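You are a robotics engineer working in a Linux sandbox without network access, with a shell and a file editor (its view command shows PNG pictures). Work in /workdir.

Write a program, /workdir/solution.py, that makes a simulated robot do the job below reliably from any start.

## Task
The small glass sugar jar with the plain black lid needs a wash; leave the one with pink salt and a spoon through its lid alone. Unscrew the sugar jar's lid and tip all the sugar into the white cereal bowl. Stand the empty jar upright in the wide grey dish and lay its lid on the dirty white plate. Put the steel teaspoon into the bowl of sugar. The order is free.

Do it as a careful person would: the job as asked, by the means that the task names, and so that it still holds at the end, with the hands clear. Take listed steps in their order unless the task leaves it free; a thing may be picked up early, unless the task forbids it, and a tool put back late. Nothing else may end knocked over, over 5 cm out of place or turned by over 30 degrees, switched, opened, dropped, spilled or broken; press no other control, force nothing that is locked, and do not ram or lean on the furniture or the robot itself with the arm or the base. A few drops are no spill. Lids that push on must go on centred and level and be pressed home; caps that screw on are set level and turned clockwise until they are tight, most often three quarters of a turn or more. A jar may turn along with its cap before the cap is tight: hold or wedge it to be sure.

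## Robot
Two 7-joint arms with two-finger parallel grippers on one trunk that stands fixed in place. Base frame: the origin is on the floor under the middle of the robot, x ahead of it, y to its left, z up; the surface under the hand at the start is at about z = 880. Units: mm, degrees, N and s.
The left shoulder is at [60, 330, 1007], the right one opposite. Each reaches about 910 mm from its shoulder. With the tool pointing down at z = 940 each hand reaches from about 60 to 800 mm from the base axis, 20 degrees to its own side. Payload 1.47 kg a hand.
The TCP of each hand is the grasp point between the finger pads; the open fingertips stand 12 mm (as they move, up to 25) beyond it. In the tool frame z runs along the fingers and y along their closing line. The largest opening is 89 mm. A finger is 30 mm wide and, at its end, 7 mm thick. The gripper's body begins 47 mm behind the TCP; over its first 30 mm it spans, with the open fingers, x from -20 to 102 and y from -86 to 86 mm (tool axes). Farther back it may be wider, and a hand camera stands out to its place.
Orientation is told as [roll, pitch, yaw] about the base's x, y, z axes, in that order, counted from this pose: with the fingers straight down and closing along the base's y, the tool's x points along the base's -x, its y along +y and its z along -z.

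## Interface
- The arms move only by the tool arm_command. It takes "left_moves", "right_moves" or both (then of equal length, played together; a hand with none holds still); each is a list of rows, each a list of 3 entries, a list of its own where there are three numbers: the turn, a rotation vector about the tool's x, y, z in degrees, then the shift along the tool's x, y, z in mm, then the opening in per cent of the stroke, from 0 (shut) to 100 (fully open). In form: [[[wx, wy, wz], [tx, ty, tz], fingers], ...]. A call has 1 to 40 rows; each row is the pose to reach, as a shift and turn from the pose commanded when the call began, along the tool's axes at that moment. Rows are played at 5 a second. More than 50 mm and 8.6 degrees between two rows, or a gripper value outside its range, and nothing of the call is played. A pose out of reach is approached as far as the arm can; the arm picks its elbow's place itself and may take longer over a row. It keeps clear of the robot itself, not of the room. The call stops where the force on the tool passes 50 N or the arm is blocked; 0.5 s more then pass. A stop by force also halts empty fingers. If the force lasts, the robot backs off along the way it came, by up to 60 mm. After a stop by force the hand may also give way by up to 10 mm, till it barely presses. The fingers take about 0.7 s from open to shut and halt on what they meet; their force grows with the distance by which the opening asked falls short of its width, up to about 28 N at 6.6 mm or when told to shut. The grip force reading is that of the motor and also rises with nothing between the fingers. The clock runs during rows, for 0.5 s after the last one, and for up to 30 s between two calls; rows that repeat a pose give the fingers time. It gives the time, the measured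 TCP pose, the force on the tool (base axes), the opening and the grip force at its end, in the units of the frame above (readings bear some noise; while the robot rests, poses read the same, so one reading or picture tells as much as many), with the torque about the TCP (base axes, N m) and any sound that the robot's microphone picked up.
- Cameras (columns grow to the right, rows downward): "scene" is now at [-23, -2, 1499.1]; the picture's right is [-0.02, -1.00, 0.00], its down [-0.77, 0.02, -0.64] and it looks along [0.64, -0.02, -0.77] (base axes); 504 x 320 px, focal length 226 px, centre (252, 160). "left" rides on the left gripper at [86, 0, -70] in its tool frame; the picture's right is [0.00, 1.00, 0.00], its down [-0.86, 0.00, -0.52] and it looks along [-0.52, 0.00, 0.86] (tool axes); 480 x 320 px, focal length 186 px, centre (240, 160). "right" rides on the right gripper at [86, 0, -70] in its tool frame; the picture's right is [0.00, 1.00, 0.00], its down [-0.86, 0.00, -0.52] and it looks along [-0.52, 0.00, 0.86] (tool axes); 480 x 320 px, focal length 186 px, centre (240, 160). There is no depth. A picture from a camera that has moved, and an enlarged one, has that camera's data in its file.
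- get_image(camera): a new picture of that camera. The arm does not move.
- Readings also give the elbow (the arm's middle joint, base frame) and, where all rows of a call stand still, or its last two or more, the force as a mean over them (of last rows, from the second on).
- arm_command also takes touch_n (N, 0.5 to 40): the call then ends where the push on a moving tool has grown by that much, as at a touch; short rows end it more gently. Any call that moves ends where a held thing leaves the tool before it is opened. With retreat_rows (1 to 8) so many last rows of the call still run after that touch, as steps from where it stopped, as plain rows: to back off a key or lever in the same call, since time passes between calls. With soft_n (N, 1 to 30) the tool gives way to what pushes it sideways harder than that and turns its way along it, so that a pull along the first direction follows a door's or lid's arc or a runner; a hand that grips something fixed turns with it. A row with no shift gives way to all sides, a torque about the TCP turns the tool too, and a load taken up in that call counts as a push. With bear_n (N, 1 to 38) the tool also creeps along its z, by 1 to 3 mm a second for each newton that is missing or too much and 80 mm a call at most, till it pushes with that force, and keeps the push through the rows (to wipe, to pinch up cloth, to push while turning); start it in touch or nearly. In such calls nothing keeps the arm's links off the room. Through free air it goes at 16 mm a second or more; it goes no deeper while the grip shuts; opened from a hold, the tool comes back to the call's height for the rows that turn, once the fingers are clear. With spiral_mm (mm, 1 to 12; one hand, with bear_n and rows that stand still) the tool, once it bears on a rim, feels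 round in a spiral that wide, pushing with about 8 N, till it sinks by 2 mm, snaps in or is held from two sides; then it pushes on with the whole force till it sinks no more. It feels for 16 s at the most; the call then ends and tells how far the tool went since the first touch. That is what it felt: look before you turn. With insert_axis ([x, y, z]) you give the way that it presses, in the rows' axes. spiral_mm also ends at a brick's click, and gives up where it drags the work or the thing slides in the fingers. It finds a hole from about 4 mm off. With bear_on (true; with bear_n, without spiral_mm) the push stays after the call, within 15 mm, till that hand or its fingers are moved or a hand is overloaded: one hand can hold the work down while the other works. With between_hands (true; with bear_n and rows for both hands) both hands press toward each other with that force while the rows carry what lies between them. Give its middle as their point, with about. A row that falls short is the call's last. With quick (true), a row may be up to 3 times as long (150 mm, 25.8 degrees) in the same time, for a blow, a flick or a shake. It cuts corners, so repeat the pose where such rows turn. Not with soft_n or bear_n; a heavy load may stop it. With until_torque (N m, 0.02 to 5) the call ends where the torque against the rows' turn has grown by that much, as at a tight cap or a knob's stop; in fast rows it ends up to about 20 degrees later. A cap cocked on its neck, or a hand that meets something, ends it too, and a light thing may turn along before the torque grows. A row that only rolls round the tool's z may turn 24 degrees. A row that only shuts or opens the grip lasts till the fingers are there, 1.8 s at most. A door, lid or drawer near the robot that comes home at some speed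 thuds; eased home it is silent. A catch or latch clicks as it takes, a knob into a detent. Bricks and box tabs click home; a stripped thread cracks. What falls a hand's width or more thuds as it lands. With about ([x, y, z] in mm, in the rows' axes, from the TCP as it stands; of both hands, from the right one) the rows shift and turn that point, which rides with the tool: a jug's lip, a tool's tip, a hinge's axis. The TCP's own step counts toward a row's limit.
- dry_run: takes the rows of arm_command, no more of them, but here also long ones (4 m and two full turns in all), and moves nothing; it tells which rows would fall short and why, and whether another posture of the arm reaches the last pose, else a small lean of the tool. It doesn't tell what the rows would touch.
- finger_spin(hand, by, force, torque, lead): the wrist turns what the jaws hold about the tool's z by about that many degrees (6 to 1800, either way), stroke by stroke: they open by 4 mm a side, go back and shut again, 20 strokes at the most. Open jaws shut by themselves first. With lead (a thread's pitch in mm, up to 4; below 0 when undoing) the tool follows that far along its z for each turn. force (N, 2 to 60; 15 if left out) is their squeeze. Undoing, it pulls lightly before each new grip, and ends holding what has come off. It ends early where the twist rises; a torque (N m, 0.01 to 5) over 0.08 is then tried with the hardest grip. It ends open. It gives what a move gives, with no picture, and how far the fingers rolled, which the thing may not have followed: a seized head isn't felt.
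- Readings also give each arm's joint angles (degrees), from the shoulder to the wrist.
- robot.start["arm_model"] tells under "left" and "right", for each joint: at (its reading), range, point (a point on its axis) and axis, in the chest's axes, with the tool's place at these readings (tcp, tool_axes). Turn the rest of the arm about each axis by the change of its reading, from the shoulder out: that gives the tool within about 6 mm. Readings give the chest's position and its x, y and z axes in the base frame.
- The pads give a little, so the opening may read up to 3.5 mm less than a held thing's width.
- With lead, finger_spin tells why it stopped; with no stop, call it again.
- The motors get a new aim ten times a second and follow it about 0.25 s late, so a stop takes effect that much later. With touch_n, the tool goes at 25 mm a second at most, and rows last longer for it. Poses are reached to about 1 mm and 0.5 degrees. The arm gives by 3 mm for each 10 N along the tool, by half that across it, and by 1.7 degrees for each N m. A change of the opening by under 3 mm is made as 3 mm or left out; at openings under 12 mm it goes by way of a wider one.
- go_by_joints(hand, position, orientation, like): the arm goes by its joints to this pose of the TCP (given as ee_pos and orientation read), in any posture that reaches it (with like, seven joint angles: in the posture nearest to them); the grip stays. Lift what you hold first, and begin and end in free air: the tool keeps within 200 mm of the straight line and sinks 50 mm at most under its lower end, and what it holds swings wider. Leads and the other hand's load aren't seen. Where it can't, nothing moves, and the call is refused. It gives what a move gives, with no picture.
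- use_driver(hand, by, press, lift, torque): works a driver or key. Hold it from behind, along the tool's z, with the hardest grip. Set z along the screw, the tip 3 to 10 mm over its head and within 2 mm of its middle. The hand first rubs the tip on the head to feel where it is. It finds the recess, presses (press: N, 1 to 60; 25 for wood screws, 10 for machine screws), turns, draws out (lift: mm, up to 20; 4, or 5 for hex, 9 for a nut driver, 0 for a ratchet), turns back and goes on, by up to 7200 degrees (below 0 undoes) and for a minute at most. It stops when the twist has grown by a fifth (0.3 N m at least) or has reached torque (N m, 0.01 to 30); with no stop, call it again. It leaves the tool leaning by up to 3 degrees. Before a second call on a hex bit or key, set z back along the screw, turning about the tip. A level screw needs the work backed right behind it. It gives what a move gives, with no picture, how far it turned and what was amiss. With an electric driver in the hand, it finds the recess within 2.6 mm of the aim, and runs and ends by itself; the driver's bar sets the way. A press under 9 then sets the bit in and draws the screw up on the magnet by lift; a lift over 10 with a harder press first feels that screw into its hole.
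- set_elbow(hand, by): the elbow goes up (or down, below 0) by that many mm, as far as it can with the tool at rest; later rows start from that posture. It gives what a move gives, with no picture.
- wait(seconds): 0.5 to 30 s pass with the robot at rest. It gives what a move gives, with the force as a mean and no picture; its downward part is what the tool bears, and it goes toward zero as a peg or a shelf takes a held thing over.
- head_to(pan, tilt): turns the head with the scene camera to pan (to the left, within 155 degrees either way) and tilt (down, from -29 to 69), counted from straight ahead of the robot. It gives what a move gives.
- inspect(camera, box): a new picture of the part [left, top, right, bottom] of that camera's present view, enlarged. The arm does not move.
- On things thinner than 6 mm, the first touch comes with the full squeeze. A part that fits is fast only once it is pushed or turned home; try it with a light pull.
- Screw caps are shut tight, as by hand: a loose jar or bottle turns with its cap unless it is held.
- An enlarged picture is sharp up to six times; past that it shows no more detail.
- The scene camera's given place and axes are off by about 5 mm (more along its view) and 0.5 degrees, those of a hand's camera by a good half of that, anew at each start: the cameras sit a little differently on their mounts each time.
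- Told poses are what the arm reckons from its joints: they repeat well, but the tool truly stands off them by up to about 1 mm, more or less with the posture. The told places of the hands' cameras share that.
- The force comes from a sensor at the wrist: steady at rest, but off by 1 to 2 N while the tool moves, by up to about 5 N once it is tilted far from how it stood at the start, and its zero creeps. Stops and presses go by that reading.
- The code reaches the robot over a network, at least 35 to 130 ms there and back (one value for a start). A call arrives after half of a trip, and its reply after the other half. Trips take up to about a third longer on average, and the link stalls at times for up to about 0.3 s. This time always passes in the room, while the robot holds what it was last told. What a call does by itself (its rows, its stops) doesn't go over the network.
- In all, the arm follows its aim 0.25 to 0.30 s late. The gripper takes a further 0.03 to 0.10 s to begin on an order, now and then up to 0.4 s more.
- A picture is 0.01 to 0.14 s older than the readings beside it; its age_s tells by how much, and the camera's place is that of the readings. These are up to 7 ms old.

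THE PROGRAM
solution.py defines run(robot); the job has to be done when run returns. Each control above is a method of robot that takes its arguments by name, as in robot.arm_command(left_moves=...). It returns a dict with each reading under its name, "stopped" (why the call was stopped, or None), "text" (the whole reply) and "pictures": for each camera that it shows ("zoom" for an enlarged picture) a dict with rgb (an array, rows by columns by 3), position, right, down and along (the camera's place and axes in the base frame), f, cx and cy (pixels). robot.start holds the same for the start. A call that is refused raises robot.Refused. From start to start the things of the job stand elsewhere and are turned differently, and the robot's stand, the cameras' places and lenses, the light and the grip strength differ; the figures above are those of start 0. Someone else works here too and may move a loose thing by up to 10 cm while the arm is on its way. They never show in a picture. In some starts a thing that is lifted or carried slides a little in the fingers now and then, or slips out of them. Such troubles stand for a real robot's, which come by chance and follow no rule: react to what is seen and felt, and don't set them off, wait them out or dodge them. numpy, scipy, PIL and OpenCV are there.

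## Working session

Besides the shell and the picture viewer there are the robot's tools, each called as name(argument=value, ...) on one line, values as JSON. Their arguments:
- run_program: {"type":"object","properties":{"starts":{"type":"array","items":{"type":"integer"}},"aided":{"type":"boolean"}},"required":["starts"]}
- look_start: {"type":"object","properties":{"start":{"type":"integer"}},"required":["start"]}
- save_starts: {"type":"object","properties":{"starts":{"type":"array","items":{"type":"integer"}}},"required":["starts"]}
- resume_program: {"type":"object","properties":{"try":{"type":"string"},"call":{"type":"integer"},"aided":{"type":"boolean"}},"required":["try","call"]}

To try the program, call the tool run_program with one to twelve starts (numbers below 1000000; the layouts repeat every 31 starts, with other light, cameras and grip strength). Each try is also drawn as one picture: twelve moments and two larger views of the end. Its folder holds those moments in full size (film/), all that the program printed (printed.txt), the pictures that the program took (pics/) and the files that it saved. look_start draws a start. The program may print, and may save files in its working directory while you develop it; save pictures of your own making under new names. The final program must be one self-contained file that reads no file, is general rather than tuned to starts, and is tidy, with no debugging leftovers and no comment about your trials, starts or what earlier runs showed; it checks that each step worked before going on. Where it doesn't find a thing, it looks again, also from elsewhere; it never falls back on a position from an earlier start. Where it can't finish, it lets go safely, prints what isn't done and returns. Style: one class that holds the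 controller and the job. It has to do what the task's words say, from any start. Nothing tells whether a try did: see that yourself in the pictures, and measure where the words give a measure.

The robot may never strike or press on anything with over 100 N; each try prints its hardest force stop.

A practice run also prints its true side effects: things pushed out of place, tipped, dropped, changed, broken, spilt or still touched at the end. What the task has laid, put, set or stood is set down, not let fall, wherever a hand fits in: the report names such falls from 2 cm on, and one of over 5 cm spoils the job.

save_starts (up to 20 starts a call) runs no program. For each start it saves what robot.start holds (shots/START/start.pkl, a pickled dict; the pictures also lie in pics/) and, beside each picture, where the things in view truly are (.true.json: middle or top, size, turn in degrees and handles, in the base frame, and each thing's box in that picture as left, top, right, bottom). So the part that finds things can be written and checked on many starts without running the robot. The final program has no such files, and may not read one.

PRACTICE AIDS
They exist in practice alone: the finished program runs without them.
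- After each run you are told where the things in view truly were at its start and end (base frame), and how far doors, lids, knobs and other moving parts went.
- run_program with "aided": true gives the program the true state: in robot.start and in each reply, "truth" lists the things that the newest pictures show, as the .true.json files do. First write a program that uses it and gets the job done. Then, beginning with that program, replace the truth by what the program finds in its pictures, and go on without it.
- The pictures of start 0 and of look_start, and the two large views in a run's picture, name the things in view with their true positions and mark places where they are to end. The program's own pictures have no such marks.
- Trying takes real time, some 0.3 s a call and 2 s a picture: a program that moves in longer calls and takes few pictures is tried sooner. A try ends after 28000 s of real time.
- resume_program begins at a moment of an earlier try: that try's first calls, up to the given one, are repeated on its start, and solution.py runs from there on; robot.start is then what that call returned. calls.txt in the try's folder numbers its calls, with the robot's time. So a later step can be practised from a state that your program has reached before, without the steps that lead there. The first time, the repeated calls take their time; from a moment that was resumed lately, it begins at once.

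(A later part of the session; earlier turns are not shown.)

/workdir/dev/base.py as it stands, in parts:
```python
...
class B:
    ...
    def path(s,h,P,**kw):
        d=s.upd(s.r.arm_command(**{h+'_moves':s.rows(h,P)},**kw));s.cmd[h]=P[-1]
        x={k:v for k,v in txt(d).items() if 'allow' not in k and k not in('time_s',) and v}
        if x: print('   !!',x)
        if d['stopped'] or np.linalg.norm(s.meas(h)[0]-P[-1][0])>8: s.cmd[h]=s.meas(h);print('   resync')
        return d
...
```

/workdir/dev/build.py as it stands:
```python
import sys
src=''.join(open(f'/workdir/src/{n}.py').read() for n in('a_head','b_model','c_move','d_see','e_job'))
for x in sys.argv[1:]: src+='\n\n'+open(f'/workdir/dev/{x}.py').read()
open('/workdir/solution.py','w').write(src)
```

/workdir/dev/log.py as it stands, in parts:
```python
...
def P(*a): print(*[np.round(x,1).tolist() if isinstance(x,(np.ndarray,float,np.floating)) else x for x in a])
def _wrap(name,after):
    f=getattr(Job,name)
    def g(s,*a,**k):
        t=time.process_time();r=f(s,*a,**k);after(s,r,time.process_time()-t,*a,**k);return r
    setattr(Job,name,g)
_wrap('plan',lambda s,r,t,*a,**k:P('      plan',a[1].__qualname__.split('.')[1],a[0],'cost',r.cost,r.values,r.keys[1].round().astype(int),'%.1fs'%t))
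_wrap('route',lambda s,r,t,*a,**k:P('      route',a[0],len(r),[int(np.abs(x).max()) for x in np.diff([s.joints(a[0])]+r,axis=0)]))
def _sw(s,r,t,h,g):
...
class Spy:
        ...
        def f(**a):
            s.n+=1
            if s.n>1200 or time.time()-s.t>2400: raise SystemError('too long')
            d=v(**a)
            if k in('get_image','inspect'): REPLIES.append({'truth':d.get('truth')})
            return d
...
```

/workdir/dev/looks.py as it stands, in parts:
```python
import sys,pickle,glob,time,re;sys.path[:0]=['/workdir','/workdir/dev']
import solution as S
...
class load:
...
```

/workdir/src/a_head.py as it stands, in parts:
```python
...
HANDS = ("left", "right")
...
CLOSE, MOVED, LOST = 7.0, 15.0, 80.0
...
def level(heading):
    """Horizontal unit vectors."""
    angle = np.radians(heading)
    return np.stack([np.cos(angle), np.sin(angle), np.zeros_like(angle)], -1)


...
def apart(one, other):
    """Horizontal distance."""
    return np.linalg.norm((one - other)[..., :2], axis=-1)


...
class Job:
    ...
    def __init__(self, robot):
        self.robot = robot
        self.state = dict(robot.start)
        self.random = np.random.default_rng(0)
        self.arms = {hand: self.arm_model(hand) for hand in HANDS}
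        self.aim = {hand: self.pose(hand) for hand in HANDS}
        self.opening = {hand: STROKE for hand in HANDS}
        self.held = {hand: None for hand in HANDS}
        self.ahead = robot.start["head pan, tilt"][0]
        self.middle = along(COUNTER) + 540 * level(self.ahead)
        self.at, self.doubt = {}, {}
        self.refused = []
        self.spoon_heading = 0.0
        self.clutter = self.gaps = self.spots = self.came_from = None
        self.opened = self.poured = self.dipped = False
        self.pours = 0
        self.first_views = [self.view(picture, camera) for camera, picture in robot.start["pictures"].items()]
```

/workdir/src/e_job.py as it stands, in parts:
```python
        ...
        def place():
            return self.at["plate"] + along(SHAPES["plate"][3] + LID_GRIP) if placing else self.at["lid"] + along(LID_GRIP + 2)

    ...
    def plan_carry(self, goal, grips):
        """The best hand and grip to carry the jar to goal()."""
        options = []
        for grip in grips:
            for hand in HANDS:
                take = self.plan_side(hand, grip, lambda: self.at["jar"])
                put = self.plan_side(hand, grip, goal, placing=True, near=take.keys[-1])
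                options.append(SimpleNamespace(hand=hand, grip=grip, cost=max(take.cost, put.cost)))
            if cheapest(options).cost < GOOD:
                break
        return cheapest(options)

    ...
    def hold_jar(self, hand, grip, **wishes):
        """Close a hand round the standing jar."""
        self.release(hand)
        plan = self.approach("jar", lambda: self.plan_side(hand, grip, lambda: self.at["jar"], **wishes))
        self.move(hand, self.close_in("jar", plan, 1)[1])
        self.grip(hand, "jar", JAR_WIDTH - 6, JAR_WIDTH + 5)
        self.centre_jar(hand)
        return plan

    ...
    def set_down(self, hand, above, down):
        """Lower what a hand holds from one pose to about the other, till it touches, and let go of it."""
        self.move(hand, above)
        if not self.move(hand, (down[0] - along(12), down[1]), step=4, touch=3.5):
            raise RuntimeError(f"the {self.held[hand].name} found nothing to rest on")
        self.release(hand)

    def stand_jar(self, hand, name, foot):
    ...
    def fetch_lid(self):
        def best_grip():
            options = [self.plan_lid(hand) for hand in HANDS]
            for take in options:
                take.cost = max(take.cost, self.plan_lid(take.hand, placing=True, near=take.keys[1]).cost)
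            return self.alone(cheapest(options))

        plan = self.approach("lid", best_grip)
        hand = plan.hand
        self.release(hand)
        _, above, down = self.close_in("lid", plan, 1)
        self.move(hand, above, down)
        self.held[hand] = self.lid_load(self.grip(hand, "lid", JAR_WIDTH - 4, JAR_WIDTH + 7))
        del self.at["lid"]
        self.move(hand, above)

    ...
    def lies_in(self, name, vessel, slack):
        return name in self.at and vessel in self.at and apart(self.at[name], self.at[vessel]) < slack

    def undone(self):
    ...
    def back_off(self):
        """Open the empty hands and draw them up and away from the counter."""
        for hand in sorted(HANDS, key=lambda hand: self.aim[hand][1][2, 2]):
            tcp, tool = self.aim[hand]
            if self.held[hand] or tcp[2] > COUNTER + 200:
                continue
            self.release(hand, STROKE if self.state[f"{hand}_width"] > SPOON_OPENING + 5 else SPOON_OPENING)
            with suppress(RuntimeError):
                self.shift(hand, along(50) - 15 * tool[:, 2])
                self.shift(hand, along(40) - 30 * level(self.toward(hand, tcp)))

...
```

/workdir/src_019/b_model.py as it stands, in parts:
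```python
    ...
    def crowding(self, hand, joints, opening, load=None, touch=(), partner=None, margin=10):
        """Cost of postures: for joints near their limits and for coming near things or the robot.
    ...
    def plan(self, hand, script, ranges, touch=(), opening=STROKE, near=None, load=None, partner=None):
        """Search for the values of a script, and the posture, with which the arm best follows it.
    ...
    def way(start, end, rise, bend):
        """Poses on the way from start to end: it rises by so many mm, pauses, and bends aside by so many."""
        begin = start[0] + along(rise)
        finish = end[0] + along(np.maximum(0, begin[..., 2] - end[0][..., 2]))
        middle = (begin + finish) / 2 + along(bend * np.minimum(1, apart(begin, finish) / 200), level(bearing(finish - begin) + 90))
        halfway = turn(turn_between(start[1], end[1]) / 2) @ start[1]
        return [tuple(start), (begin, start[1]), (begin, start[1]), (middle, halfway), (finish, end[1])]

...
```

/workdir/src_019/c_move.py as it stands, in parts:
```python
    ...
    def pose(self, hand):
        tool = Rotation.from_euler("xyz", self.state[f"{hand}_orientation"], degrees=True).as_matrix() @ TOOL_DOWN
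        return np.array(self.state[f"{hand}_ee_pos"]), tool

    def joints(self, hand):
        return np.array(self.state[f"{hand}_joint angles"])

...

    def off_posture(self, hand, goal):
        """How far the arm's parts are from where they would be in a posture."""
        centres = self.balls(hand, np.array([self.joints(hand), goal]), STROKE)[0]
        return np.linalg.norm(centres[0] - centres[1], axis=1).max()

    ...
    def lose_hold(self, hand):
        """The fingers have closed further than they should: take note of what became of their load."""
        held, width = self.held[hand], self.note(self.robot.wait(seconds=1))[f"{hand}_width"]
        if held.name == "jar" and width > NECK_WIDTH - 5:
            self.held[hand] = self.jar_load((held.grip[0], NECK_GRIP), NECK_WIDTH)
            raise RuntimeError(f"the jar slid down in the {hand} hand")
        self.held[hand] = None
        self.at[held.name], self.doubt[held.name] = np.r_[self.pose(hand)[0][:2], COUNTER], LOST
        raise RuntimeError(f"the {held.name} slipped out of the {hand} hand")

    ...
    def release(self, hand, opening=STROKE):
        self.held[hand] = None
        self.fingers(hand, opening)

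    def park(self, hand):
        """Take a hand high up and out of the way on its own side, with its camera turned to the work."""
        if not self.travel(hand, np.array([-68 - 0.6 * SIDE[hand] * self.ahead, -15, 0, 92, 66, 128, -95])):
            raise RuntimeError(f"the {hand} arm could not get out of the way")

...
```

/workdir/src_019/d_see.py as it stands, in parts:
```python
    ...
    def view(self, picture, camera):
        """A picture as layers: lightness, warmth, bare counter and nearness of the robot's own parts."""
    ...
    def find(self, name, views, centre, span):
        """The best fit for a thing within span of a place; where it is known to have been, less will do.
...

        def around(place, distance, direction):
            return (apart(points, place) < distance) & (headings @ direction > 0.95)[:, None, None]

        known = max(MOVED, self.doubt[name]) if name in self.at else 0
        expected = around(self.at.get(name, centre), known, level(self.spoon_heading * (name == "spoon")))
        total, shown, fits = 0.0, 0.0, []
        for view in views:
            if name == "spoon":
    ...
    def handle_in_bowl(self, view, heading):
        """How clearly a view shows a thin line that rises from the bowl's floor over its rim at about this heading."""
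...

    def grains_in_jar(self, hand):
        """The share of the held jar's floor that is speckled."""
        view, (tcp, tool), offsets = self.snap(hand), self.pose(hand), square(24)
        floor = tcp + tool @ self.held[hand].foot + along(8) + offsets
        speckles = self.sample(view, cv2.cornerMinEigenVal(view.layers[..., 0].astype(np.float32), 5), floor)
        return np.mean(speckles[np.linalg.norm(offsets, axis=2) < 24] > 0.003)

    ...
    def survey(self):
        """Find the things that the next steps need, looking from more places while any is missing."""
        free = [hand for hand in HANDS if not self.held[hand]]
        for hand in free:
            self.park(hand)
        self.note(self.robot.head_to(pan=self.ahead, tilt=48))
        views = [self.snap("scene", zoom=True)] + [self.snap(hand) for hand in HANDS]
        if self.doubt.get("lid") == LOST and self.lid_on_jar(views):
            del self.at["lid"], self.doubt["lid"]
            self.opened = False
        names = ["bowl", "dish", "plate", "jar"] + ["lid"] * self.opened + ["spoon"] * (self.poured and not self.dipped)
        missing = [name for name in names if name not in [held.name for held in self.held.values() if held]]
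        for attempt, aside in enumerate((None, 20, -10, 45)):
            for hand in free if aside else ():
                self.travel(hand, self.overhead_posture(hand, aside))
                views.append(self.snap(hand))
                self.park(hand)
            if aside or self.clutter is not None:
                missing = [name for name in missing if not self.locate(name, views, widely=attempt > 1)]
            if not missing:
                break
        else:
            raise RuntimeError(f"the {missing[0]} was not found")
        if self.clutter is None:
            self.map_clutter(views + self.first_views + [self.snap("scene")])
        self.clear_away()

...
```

View /workdir/runs/022_start4/film.png

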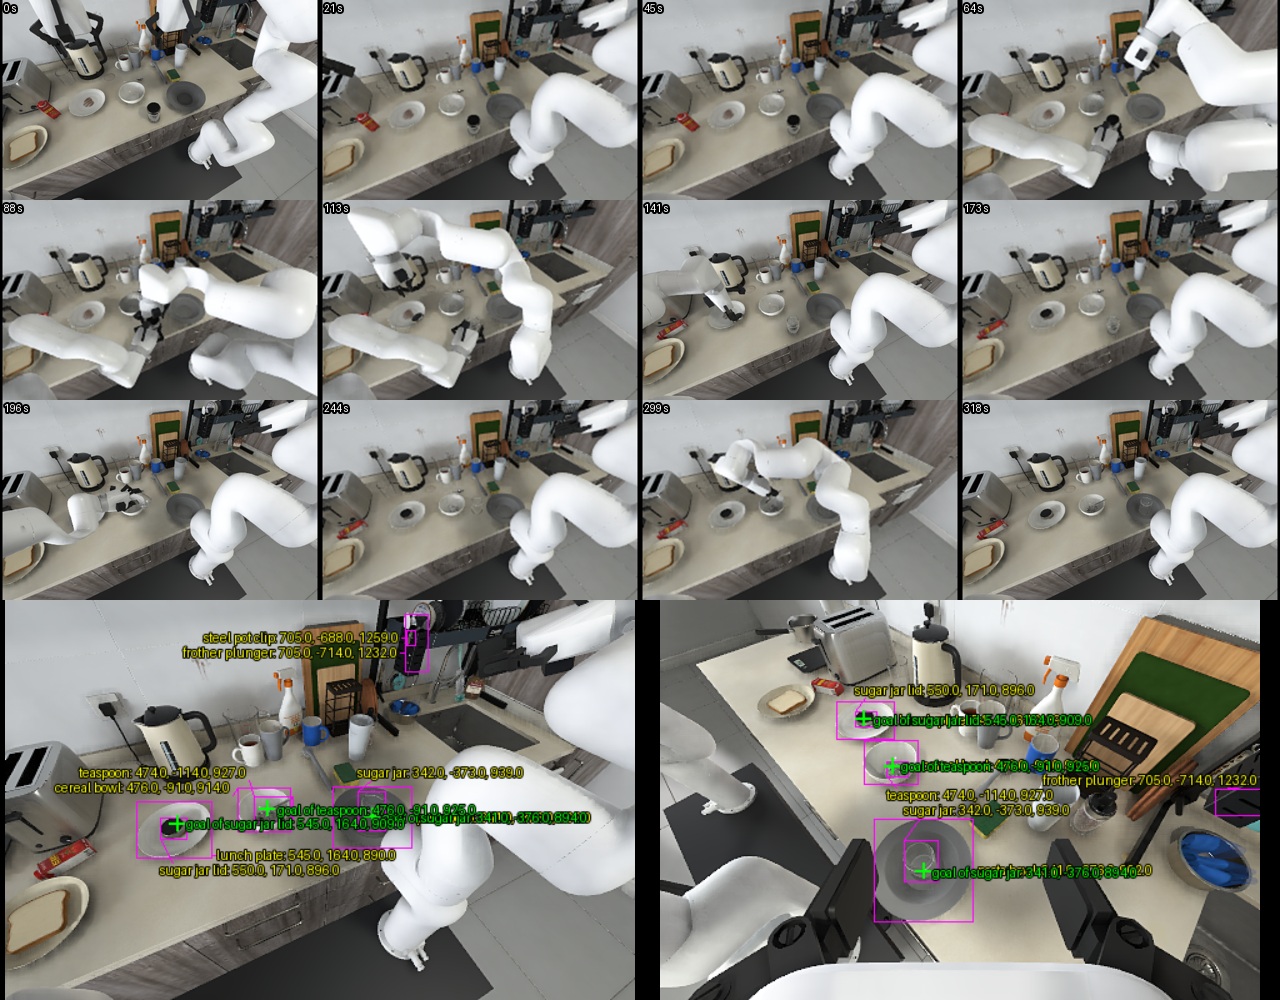

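```bash
cd /workdir && grep -v "true \|inhand" runs/022_start1/log.txt | cut -c1-170 | sed -n '/INJECT drop lid/,$p' | grep -v "survey\|plan plan" | head -60; echo; grep -v "true \|inhand" runs/022_start0/log.txt | cut -c1-170 | sed -n '/INJECT drop lid/,$p' | grep -v "survey\|plan plan" | head -50
```

```text
!! INJECT drop lid [481.6, -9.5, 1031.0] 129.6
Trouble: the lid slipped out of the left hand.
    134.8 release left [481.6, -9.6, 1031.0] F [-0.1, 0.1, 0.3] T [-0.02, -0.02, 0.01] w 30.1 0.0 
    136.1 _mvf left [480.6, -9.4, 1095.8] F [0.0, -0.2, 0.1] T [0.03, -0.01, 0.01] w 30.1 0.0 
    137.3 _mvf left [457.4, 9.3, 1136.4] F [-0.6, 0.9, 0.5] T [-0.13, -0.09, 0.01] w 30.1 0.1 
    138.3 release right [470.7, -8.3, 936.7] F [0.2, -0.2, -0.1] T [0.06, -0.03, 0.1] w 88.7 0.1 
    139.5 _mvf right [456.1, -5.9, 988.7] F [0.6, -0.3, -0.1] T [0.08, 0.0, 0.11] w 88.7 0.1 
    140.7 _mvf right [432.5, -24.7, 1029.3] F [0.4, 0.0, -0.2] T [0.06, -0.02, 0.05] w 88.7 0.1 
      route left 1 [169]
      route right 1 [228]
    161.0 release right [328.8, -492.2, 1339.9] F [0.4, 0.2, -0.2] T [0.06, 0.03, 0.07] w 88.7 0.1 
      route right 1 [224]
    170.5 _mvf right [412.6, -4.9, 1046.9] F [0.5, -0.3, 0.0] T [0.07, 0.0, 0.1] w 88.7 0.0 
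      find 18 jar unscrew/hold_jar/approach [477.4, -12.1, 880.0]  score 1.24 shown 1.59 off 4.8 0.0s
      use jar/r:1 [-10.5, 60.8] [3, 21, 61, 136, -108, 87, 143]
    171.9 _mvf right [432.1, -6.6, 1010.1] F [0.4, -0.1, 0.1] T [0.07, 0.02, 0.08] w 88.7 0.1 
      find 19 jar unscrew/hold_jar/close_in [477.8, -11.4, 880.0]  score 1.06 shown 1.00 off 0.8 0.0s
    173.3 _mvf right [453.0, -8.9, 973.4] F [0.4, 0.0, 0.0] T [0.05, -0.02, 0.07] w 88.7 0.0 
      find 20 jar unscrew/hold_jar/close_in [478.0, -11.7, 880.0]  score 1.02 shown 1.00 off 0.7 0.0s
    174.5 _mvf right [473.4, -10.9, 936.8] F [0.4, -0.1, -0.1] T [0.06, -0.02, 0.09] w 88.7 0.1 
      find 21 jar unscrew/hold_jar/close_in [479.0, -11.8, 880.0]  score 0.80 shown 1.00 off 1.6 0.0s
    175.4 _mvf right [473.4, -11.2, 936.8] F [0.4, -0.3, 0.1] T [0.07, 0.01, 0.12] w 88.7 0.1 
    177.0 grip right [473.4, -11.1, 937.0] F [0.2, -0.3, 0.2] T [0.08, 0.0, 0.11] w 65.7 27.6 
      route left 1 [83]
    183.3 _mvf left [475.9, -10.6, 1091.5] F [-0.4, 0.3, 0.5] T [-0.05, -0.07, 0.0] w 30.1 0.1 
      use None/l:3 [-43.8, 87.4, 2.5] [17, 13, 25, 92, -6, 76, -11]
    184.7 _mvf left [477.8, -11.5, 1026.3] F [-0.1, 0.4, 0.4] T [-0.07, -0.02, 0.01] w 30.1 0.0 
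      find 22 jar unscrew [480.7, -20.1, 880.0]  score 0.86 shown 0.65 off 8.9 0.0s
    185.6 _mvf left [481.6, -12.9, 1025.7] F [-0.5, 0.0, 0.1] T [-0.01, -0.07, 0.01] w 30.1 0.0 
Trouble: the left hand fell short: out of reach.
    188.5 release left [482.0, -15.4, 1016.2] F [-8.9, 6.6, 37.3] T [0.43, 0.57, -0.13] w 34.7 7.4 
!! stopped 189.8 stopped in row 4 (left hand): the held thing left the tool; the commanded pose is now the measured one
    190.8 release right [473.3, -11.1, 937.0] F [0.2, -0.4, -0.2] T [0.06, -0.03, 0.12] w 88.7 0.1 
    192.0 _mvf right [458.2, -8.2, 989.1] F [0.3, -0.5, -0.3] T [0.07, -0.05, 0.13] w 88.7 0.1 
    193.2 _mvf right [435.3, -26.8, 1029.1] F [0.2, -0.4, -0.1] T [0.08, -0.03, 0.11] w 88.7 0.0 
      route left 3 [31, 35, 29]
      route right 1 [228]
    212.1 release right [329.0, -492.3, 1340.1] F [0.2, -0.1, -0.1] T [0.06, 0.01, 0.07] w 88.7 0.1 
      route right 1 [224]
    221.6 _mvf right [415.8, -7.9, 1046.4] F [0.3, -0.6, 0.1] T [0.08, 0.01, 0.15] w 88.7 0.0 
      find 27 jar unscrew/hold_jar/approach [477.1, -14.7, 880.0]  score 1.25 shown 1.58 off 4.5 0.0s
      use jar/r:1 [-10.8, 57.6] [9, 18, 54, 136, -106, 84, 144]
    223.1 _mvf right [435.0, -9.3, 1009.9] F [0.2, -0.1, 0.0] T [0.07, -0.01, 0.11] w 88.7 0.1 
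      find 28 jar unscrew/hold_jar/close_in [477.7, -13.8, 880.0]  score 1.06 shown 1.00 off 1.1 0.0s
    224.4 _mvf right [454.4, -11.1, 973.5] F [0.1, 0.0, -0.2] T [0.07, -0.03, 0.08] w 88.7 0.0 
      find 29 jar unscrew/hold_jar/close_in [478.7, -14.1, 880.0]  score 1.02 shown 1.00 off 1.7 0.0s
    225.8 _mvf right [473.2, -13.7, 936.8] F [0.2, -0.2, -0.1] T [0.07, -0.02, 0.1] w 88.7 0.0 
      find 30 jar unscrew/hold_jar/close_in [479.4, -14.0, 880.0]  score 0.81 shown 1.00 off 2.4 0.0s
    226.7 _mvf right [473.5, -14.2, 936.6] F [0.1, -0.3, -0.1] T [0.07, -0.02, 0.11] w 88.7 0.0 
    228.4 grip right [473.4, -14.1, 936.9] F [0.0, -0.3, 0.0] T [0.07, 0.0, 0.11] w 65.7 27.5 
      route left 1 [85]
    233.2 _mvf left [476.6, -15.0, 1091.0] F [0.0, 0.4, 0.4] T [-0.07, 0.0, 0.01] w 30.1 0.0 
      use None/l:3 [-44.5, 89.5, 0.8] [4, 16, 41, 92, -11, 77, -8]
    234.6 _mvf left [476.7, -15.0, 1026.6] F [0.0, 0.5, 0.4] T [-0.07, 0.01, 0.01] w 30.1 0.0 
      find 31 jar unscrew [479.9, -23.3, 880.0]  score 0.88 shown 0.66 off 8.8 0.0s
    235.4 _mvf left [481.2, -15.7, 1026.5] F [-0.2, 0.1, 0.8] T [-0.03, -0.04, 0.0] w 30.1 0.1 
Trouble: the left hand fell short: out of reach.
    238.5 release left [480.8, -17.9, 1016.9] F [-9.3, 8.3, 40.9] T [0.46, 0.62, -0.12] w 34.1 11.4 
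!! stopped 239.8 stopped in row 4 (left hand): the held thing left the tool; the commanded pose is now the measured one
    240.8 release right [473.3, -13.6, 936.9] F [0.0, -0.1, 0.1] T [0.07, 0.0, 0.09] w 88.7 0.1 

!! INJECT drop lid [352.6, -80.4, 1008.5] 83.9
Trouble: the lid slipped out of the left hand.
    89.5 release left [352.7, -80.8, 1008.8] F [-0.2, 0.2, -0.4] T [-0.02, -0.04, 0.0] w 88.4 0.0 
    91.0 _mvf left [352.5, -80.6, 1073.0] F [0.1, 0.1, -0.5] T [0.0, 0.0, -0.01] w 88.4 0.1 
    92.2 _mvf left [335.5, -56.1, 1113.4] F [-0.3, 0.0, -0.5] T [0.01, -0.06, 0.0] w 88.4 0.1 
    93.2 release right [348.6, -79.5, 936.8] F [0.0, 1.1, -0.4] T [-0.06, -0.07, -0.17] w 88.4 0.1 
    94.4 _mvf right [335.2, -75.2, 989.4] F [0.0, 1.2, -0.4] T [-0.07, -0.05, -0.18] w 88.4 0.0 
    95.7 _mvf right [311.7, -94.7, 1028.9] F [0.3, 1.1, -0.4] T [-0.07, -0.05, -0.19] w 88.4 0.0 
      route left 1 [176]
      route right 3 [74, 69, 82]
    117.5 release right [346.3, -459.0, 1340.1] F [-0.3, 0.5, -1.0] T [0.08, -0.1, -0.07] w 88.4 0.0 
      route right 3 [74, 74, 74]
    128.7 _mvf right [339.9, -72.8, 1046.7] F [-0.1, 1.3, -0.4] T [-0.07, -0.06, -0.18] w 88.4 0.1 
      find 13 jar unscrew/hold_jar/approach [355.4, -77.7, 880.0]  score 1.14 shown 1.14 off 0.5 0.0s
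      use jar/r:3 [-18.0, 11.8] [34, 0, 44, 149, -80, 85, 150]
    130.2 _mvf right [343.9, -74.1, 1009.5] F [-0.1, 1.1, -0.1] T [-0.05, -0.01, -0.16] w 88.4 0.0 
      find 14 jar unscrew/hold_jar/close_in [355.6, -78.0, 880.0]  score 1.05 shown 1.00 off 0.4 0.0s
    131.3 _mvf right [347.8, -74.9, 973.4] F [0.3, 1.3, -0.6] T [-0.07, -0.06, -0.2] w 88.4 0.1 
      find 15 jar unscrew/hold_jar/close_in [356.9, -77.4, 880.0]  score 1.00 shown 1.00 off 1.5 0.0s
    132.5 _mvf right [351.9, -76.3, 937.0] F [-0.1, 1.0, -0.3] T [-0.06, -0.04, -0.15] w 88.4 0.1 
      find 16 jar unscrew/hold_jar/close_in [358.0, -79.1, 880.0]  score 0.99 shown 1.00 off 3.0 0.0s
    133.5 _mvf right [351.9, -76.4, 937.1] F [0.0, 0.7, -0.2] T [-0.05, -0.02, -0.1] w 88.4 0.1 
    135.2 grip right [352.0, -76.4, 937.1] F [0.0, 0.6, -0.2] T [-0.06, -0.05, -0.13] w 64.8 27.2 
      route left 1 [92]
    143.2 _mvf left [355.0, -77.9, 1090.7] F [-0.6, -0.2, -0.2] T [0.04, -0.09, 0.0] w 88.4 0.0 
      use None/l:3 [-43.3, 86.7, 0.0] [5, 8, 52, 101, -6, 74, -3]
    144.7 _mvf left [355.2, -77.7, 1026.1] F [-0.3, -0.2, -0.4] T [0.02, -0.04, 0.0] w 88.4 0.1 
      find 17 jar unscrew [353.2, -74.5, 880.0]  score 1.03 shown 1.00 off 3.7 0.0s
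    145.6 _mvf left [352.7, -76.3, 1026.1] F [-0.4, -0.3, -0.4] T [0.04, -0.06, 0.0] w 88.4 0.0 
    146.7 _mvf left [352.5, -76.7, 991.0] F [-0.4, -0.1, -0.1] T [0.01, -0.06, 0.01] w 88.4 0.0 
    148.4 grip left [353.7, -76.0, 991.6] F [2.0, 0.1, 1.7] T [0.11, -0.29, 0.01] w 66.4 27.5 
    152.0 _mvf left [353.2, -76.4, 992.7] F [-0.5, 0.1, -0.6] T [-0.02, -0.06, 0.0] w 67.7 28.0 
    153.6 _mvf left [352.7, -76.1, 995.6] F [-0.4, -0.1, -0.5] T [0.02, -0.06, 0.0] w 67.7 27.5 
    154.4 _mvf left [352.4, -77.0, 999.4] F [-0.6, -0.2, -0.8] T [0.03, -0.1, 0.01] w 67.7 27.8 
    155.3 _mvf left [352.7, -77.2, 1003.7] F [-0.4, 0.1, -0.6] T [-0.01, -0.06, 0.0] w 67.7 28.3 
    156.1 _mvf left [352.4, -76.9, 1007.4] F [-0.8, -0.2, -0.6] T [0.03, -0.11, 0.0] w 67.7 27.9 
    157.3 _mvf left [352.5, -76.7, 1031.2] F [-0.6, -0.2, -0.8] T [0.03, -0.08, 0.0] w 67.7 27.7 
    163.1 _mvf left [601.2, 290.9, 1031.2] F [-0.4, -0.7, -0.5] T [0.09, -0.07, 0.0] w 67.7 27.6 
      find 18 plate unscrew/lay_lid/approach [607.8, 287.0, 880.0]  score 0.94 shown 1.69 off 6.7 0.1s
      use plate/l:1 [-15.1, -0.4, 1.0, 0.0, -7.3] [-29, 21, 37, 105, -15, 59, -1]
    165.6 _mvf left [606.5, 286.8, 926.7] F [-0.1, -0.4, -0.6] T [0.05, -0.02, 0.0] w 67.7 28.1 
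    167.8 _mvf left [607.0, 287.2, 906.0] F [-1.2, -0.1, 0.5] T [0.06, -0.1, 0.03] w 67.7 27.9 touch
    168.8 release left [607.0, 287.3, 906.0] F [-0.5, -0.2, -0.3] T [0.04, -0.08, 0.01] w 88.7 0.1 
    170.8 _mvf left [577.3, 288.9, 1005.0] F [-0.2, 0.0, -0.4] T [0.01, -0.03, 0.01] w 88.7 0.1 
      find 19 lid unscrew/lay_lid [608.4, 287.2, 886.0]  score 1.05 shown 1.00 off 1.6 0.0s
      route left 1 [86]
    175.5 release right [352.0, -76.3, 937.1] F [0.2, 0.9, -0.3] T [-0.06, -0.03, -0.16] w 88.7 0.0 
    177.3 _mvf right [337.9, -72.0, 1047.1] F [0.0, 1.6, -0.2] T [-0.07, -0.03, -0.25] w 88.7 0.0 
    184.0 release right [337.7, -71.6, 1047.6] F [0.1, 1.3, -0.2] T [-0.07, -0.03, -0.21] w 88.7 0.1 
      route right 3 [34, 11, 12]
```

```bash
cd /workdir && python - <<'E'
p='src/d_see.py';s=open(p).read()
s=s.replace('''        def around(place, distance, direction):
            return (apart(points, place) < distance) & (headings @ direction > 0.95)[:, None, None]

        known = max(MOVED, self.doubt[name]) if name in self.at else 0
        expected = around(self.at.get(name, centre), known, level(self.spoon_heading * (name == "spoon")))
''','''        def around(place, distance, direction):
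            aligned = (headings @ direction > 0.95) | (distance >= LOST)
            return (apart(points, place) < distance) & aligned[:, None, None]

        known = max(MOVED, self.doubt[name]) if name in self.at else 0
        expected = around(self.at.get(name, centre), known, level(self.spoon_heading * (name == "spoon")))
''')
s=s.replace('''        free = [hand for hand in HANDS if not self.held[hand]]
        for hand in free:
            self.park(hand)
''','''        free = [hand for hand in self.upper_first() if not self.held[hand]]
        for hand in free:
            self.park(hand)
            self.release(hand)
''')
open(p,'w').write(s)
p='src/c_move.py';s=open(p).read()
s=s.replace('''    def off_posture(self''','''    def upper_first(self):
        """The hands in the order in which they can leave without getting in each other's way."""
        return sorted(HANDS, key=lambda hand: -self.pose(hand)[0][2])

    def off_posture(self''')
s=s.replace('''        self.held[hand] = None
        self.at[held.name]''','''        self.held[hand] = None
        self.fallen.add(held.name)
        self.at[held.name]''')
open(p,'w').write(s)
p='src/a_head.py';s=open(p).read()
s=s.replace("        self.refused = []\n","        self.refused, self.fallen = [], set()\n")
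open(p,'w').write(s)
p='src/e_job.py';s=open(p).read()
s=s.replace('''        """Close a hand round the standing jar."""
        self.release(hand)
''','''        """Close a hand round the standing jar."""
''')
s=s.replace('''        hand = plan.hand
        self.release(hand)
        _, above, down''','''        hand = plan.hand
        _, above, down''')
s=s.replace('''found nothing to rest on")
''','''found nothing to rest on")
        self.fallen.discard(self.held[hand].name)
''')
s=s.replace('''        return name in self.at and vessel in self.at and apart(self.at[name], self.at[vessel]) < slack
''','''        """Whether a thing has been set down in a vessel, rather than fallen into it."""
        return {name, vessel} <= self.at.keys() - self.fallen and apart(self.at[name], self.at[vessel]) < slack
''')
s=s.replace("for hand in sorted(HANDS, key=lambda hand: self.aim[hand][1][2, 2]):","for hand in self.upper_first():")
s=s.replace('''        for hand in HANDS:
            with suppress(RuntimeError):
                if self.held''','''        for hand in self.upper_first():
            with suppress(RuntimeError):
                if self.held''')
open(p,'w').write(s)
E
python dev/build.py log aid; cat > dev/t20.py <<'E'
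import sys,glob,builtins;sys.path[:0]=['/workdir','/workdir/dev']
from looks import *
pr=builtins.print
for run,ks in (('022_start3',(47,48,49,51)),('022_start2',(46,47,48,50))):
    L=load(run)
    for k in ks:
        l=L.looked[k];f=L.find(k);pr(run,k,'%.2f'%f.score,f.place.round(),round(f.heading),l['truth']['centre'],l['truth']['yaw'])
    L.job.at=l['at']
    for i in l['ids']:
        v=L.view(i);h=[L.job.handle_in_bowl(v,x) for x in range(0,360,30)];pr(v.cam,v.position.round(),np.round(h,2))
E
cd dev; python t20.py
```

```text
022_start3 47 0.25 [452.  54. 880.] -169 [384.0, 126.0, 928.0] -30.0
022_start3 48 0.27 [340. 230. 880.] -90 [384.0, 126.0, 928.0] -30.0
022_start3 49 0.27 [339. 237. 880.] -90 [384.0, 126.0, 928.0] -30.0
022_start3 51 0.25 [339. 239. 880.] -89 [384.0, 126.0, 928.0] -30.0
scene [ -24.  -23. 1502.] [0.1  0.09 0.07 0.08 0.3  0.57 0.53 0.51 0.39 0.11 0.08 0.09]
left [ 356.  425. 1448.] [0.08 0.16 0.25 0.62 0.62 0.69 0.33 0.16 0.06 0.05 0.07 0.07]
right [ 306. -518. 1449.] [0.06 0.05 0.04 0.07 0.33 0.65 0.19 0.26 0.41 0.5  0.34 0.2 ]
left [ 436.  144. 1463.] [0.14 0.16 0.11 0.12 0.21 0.65 0.29 0.29 0.18 0.11 0.09 0.12]
right [ 480. -320. 1462.] [0.12 0.08 0.06 0.04 0.35 0.69 0.1  0.27 0.47 0.37 0.42 0.32]
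left [ 291.  -19. 1462.] [0.11 0.   0.06 0.52 0.39 0.86 0.37 0.42 0.3  0.27 0.16 0.29]
right [ 418. -112. 1463.] [0.06 0.08 0.06 0.03 0.34 0.73 0.13 0.31 0.28 0.37 0.24 0.19]
left [ 480.  319. 1462.] [0.04 0.61 0.28 0.24 0.28 0.62 0.43 0.25 0.05 0.   0.   0.33]
right [ 444. -498. 1463.] [0.   0.   0.   0.   0.   0.   0.   0.   0.   0.   0.22 0.22]
022_start2 46 0.51 [522. 234. 880.] -112 [523.0, 230.0, 887.0] -114.0
022_start2 47 0.60 [520. 230. 880.] -113 [523.0, 230.0, 887.0] -114.0
022_start2 48 0.58 [520. 231. 880.] -113 [523.0, 230.0, 887.0] -114.0
022_start2 50 0.55 [520. 230. 880.] -113 [523.0, 230.0, 887.0] -114.0
scene [ -21.    3. 1502.] [0.1  0.18 0.08 0.05 0.04 0.16 0.4  0.78 0.61 0.26 0.22 0.11]
left [ 332.  479. 1448.] [0.12 0.15 0.13 0.29 0.3  0.2  0.07 0.04 0.03 0.05 0.05 0.09]
right [ 336. -470. 1449.] [0.08 0.07 0.1  0.11 0.04 0.09 0.05 0.13 0.3  0.89 0.31 0.06]
left [ 468.  234. 1462.] [0.17 0.09 0.08 0.04 0.05 0.08 0.08 0.06 0.06 0.14 0.15 0.29]
right [ 462. -216. 1463.] [0.09 0.08 0.06 0.07 0.09 0.08 0.09 0.17 0.41 0.67 0.7  0.2 ]
left [ 366.   42. 1463.] [0.   0.   0.25 0.29 0.28 0.08 0.1  0.19 0.19 0.21 0.34 0.28]
right [ 351.  -30. 1463.] [0.1  0.09 0.11 0.08 0.08 0.12 0.13 0.19 0.52 0.4  0.27 0.19]
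left [ 470.  416. 1462.] [0.17 0.17 0.16 0.12 0.13 0.08 0.1  0.05 0.15 0.2  0.14 0.15]
right [ 473. -397. 1462.] [0.   0.   0.   0.   0.   0.   0.   0.   0.31 0.86 0.83 0.43]
```

```bash
cd /workdir && python - <<'E'
p='src/d_see.py';s=open(p).read()
s=s.replace('''    def grains_in_jar(self''','''    def spoon_in_bowl(self, views):
        """Whether most of the views show a handle in the bowl, at whatever heading."""
        return any(np.median([self.handle_in_bowl(view, heading) for view in views]) > 0.5 for heading in range(0, 360, 30))

    def grains_in_jar(self''')
s=s.replace('''        else:
            raise RuntimeError(f"the {missing[0]} was not found")
''','''        if missing == ["spoon"] and self.spoon_in_bowl(views):
            self.dipped = True
        elif missing:
            raise RuntimeError(f"the {missing[0]} was not found")
''')
open(p,'w').write(s)
p='dev/log.py';s=open(p).read()
s=s.replace('''_wrap('route',lambda s,r,t,*a,**k:P('      route',a[0],len(r),[int(np.abs(x).max()) for x in np.diff([s.joints(a[0])]+r,axis=0)]))''',
'''def _rt(s,r,t,h,g):
    q=np.array([s.joints(h)]+list(r));J=np.concatenate([np.linspace(a,b,12) for a,b in zip(q,q[1:])]);c=s.crowding(h,J,s.opening[h],margin=10)
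    P('!! route' if c[2:-1].max()>25 and s.clutter is not None else '      route',h,len(r),[int(np.abs(x).max()) for x in np.diff(q,axis=0)],'worst %.0f at %d/%d'%(c.max(),c.argmax(),len(c)),s.state['time_s'])
_wrap('route',_rt)''')
open(p,'w').write(s)
E
python dev/build.py log aid fault
```

```text
(no output)
```

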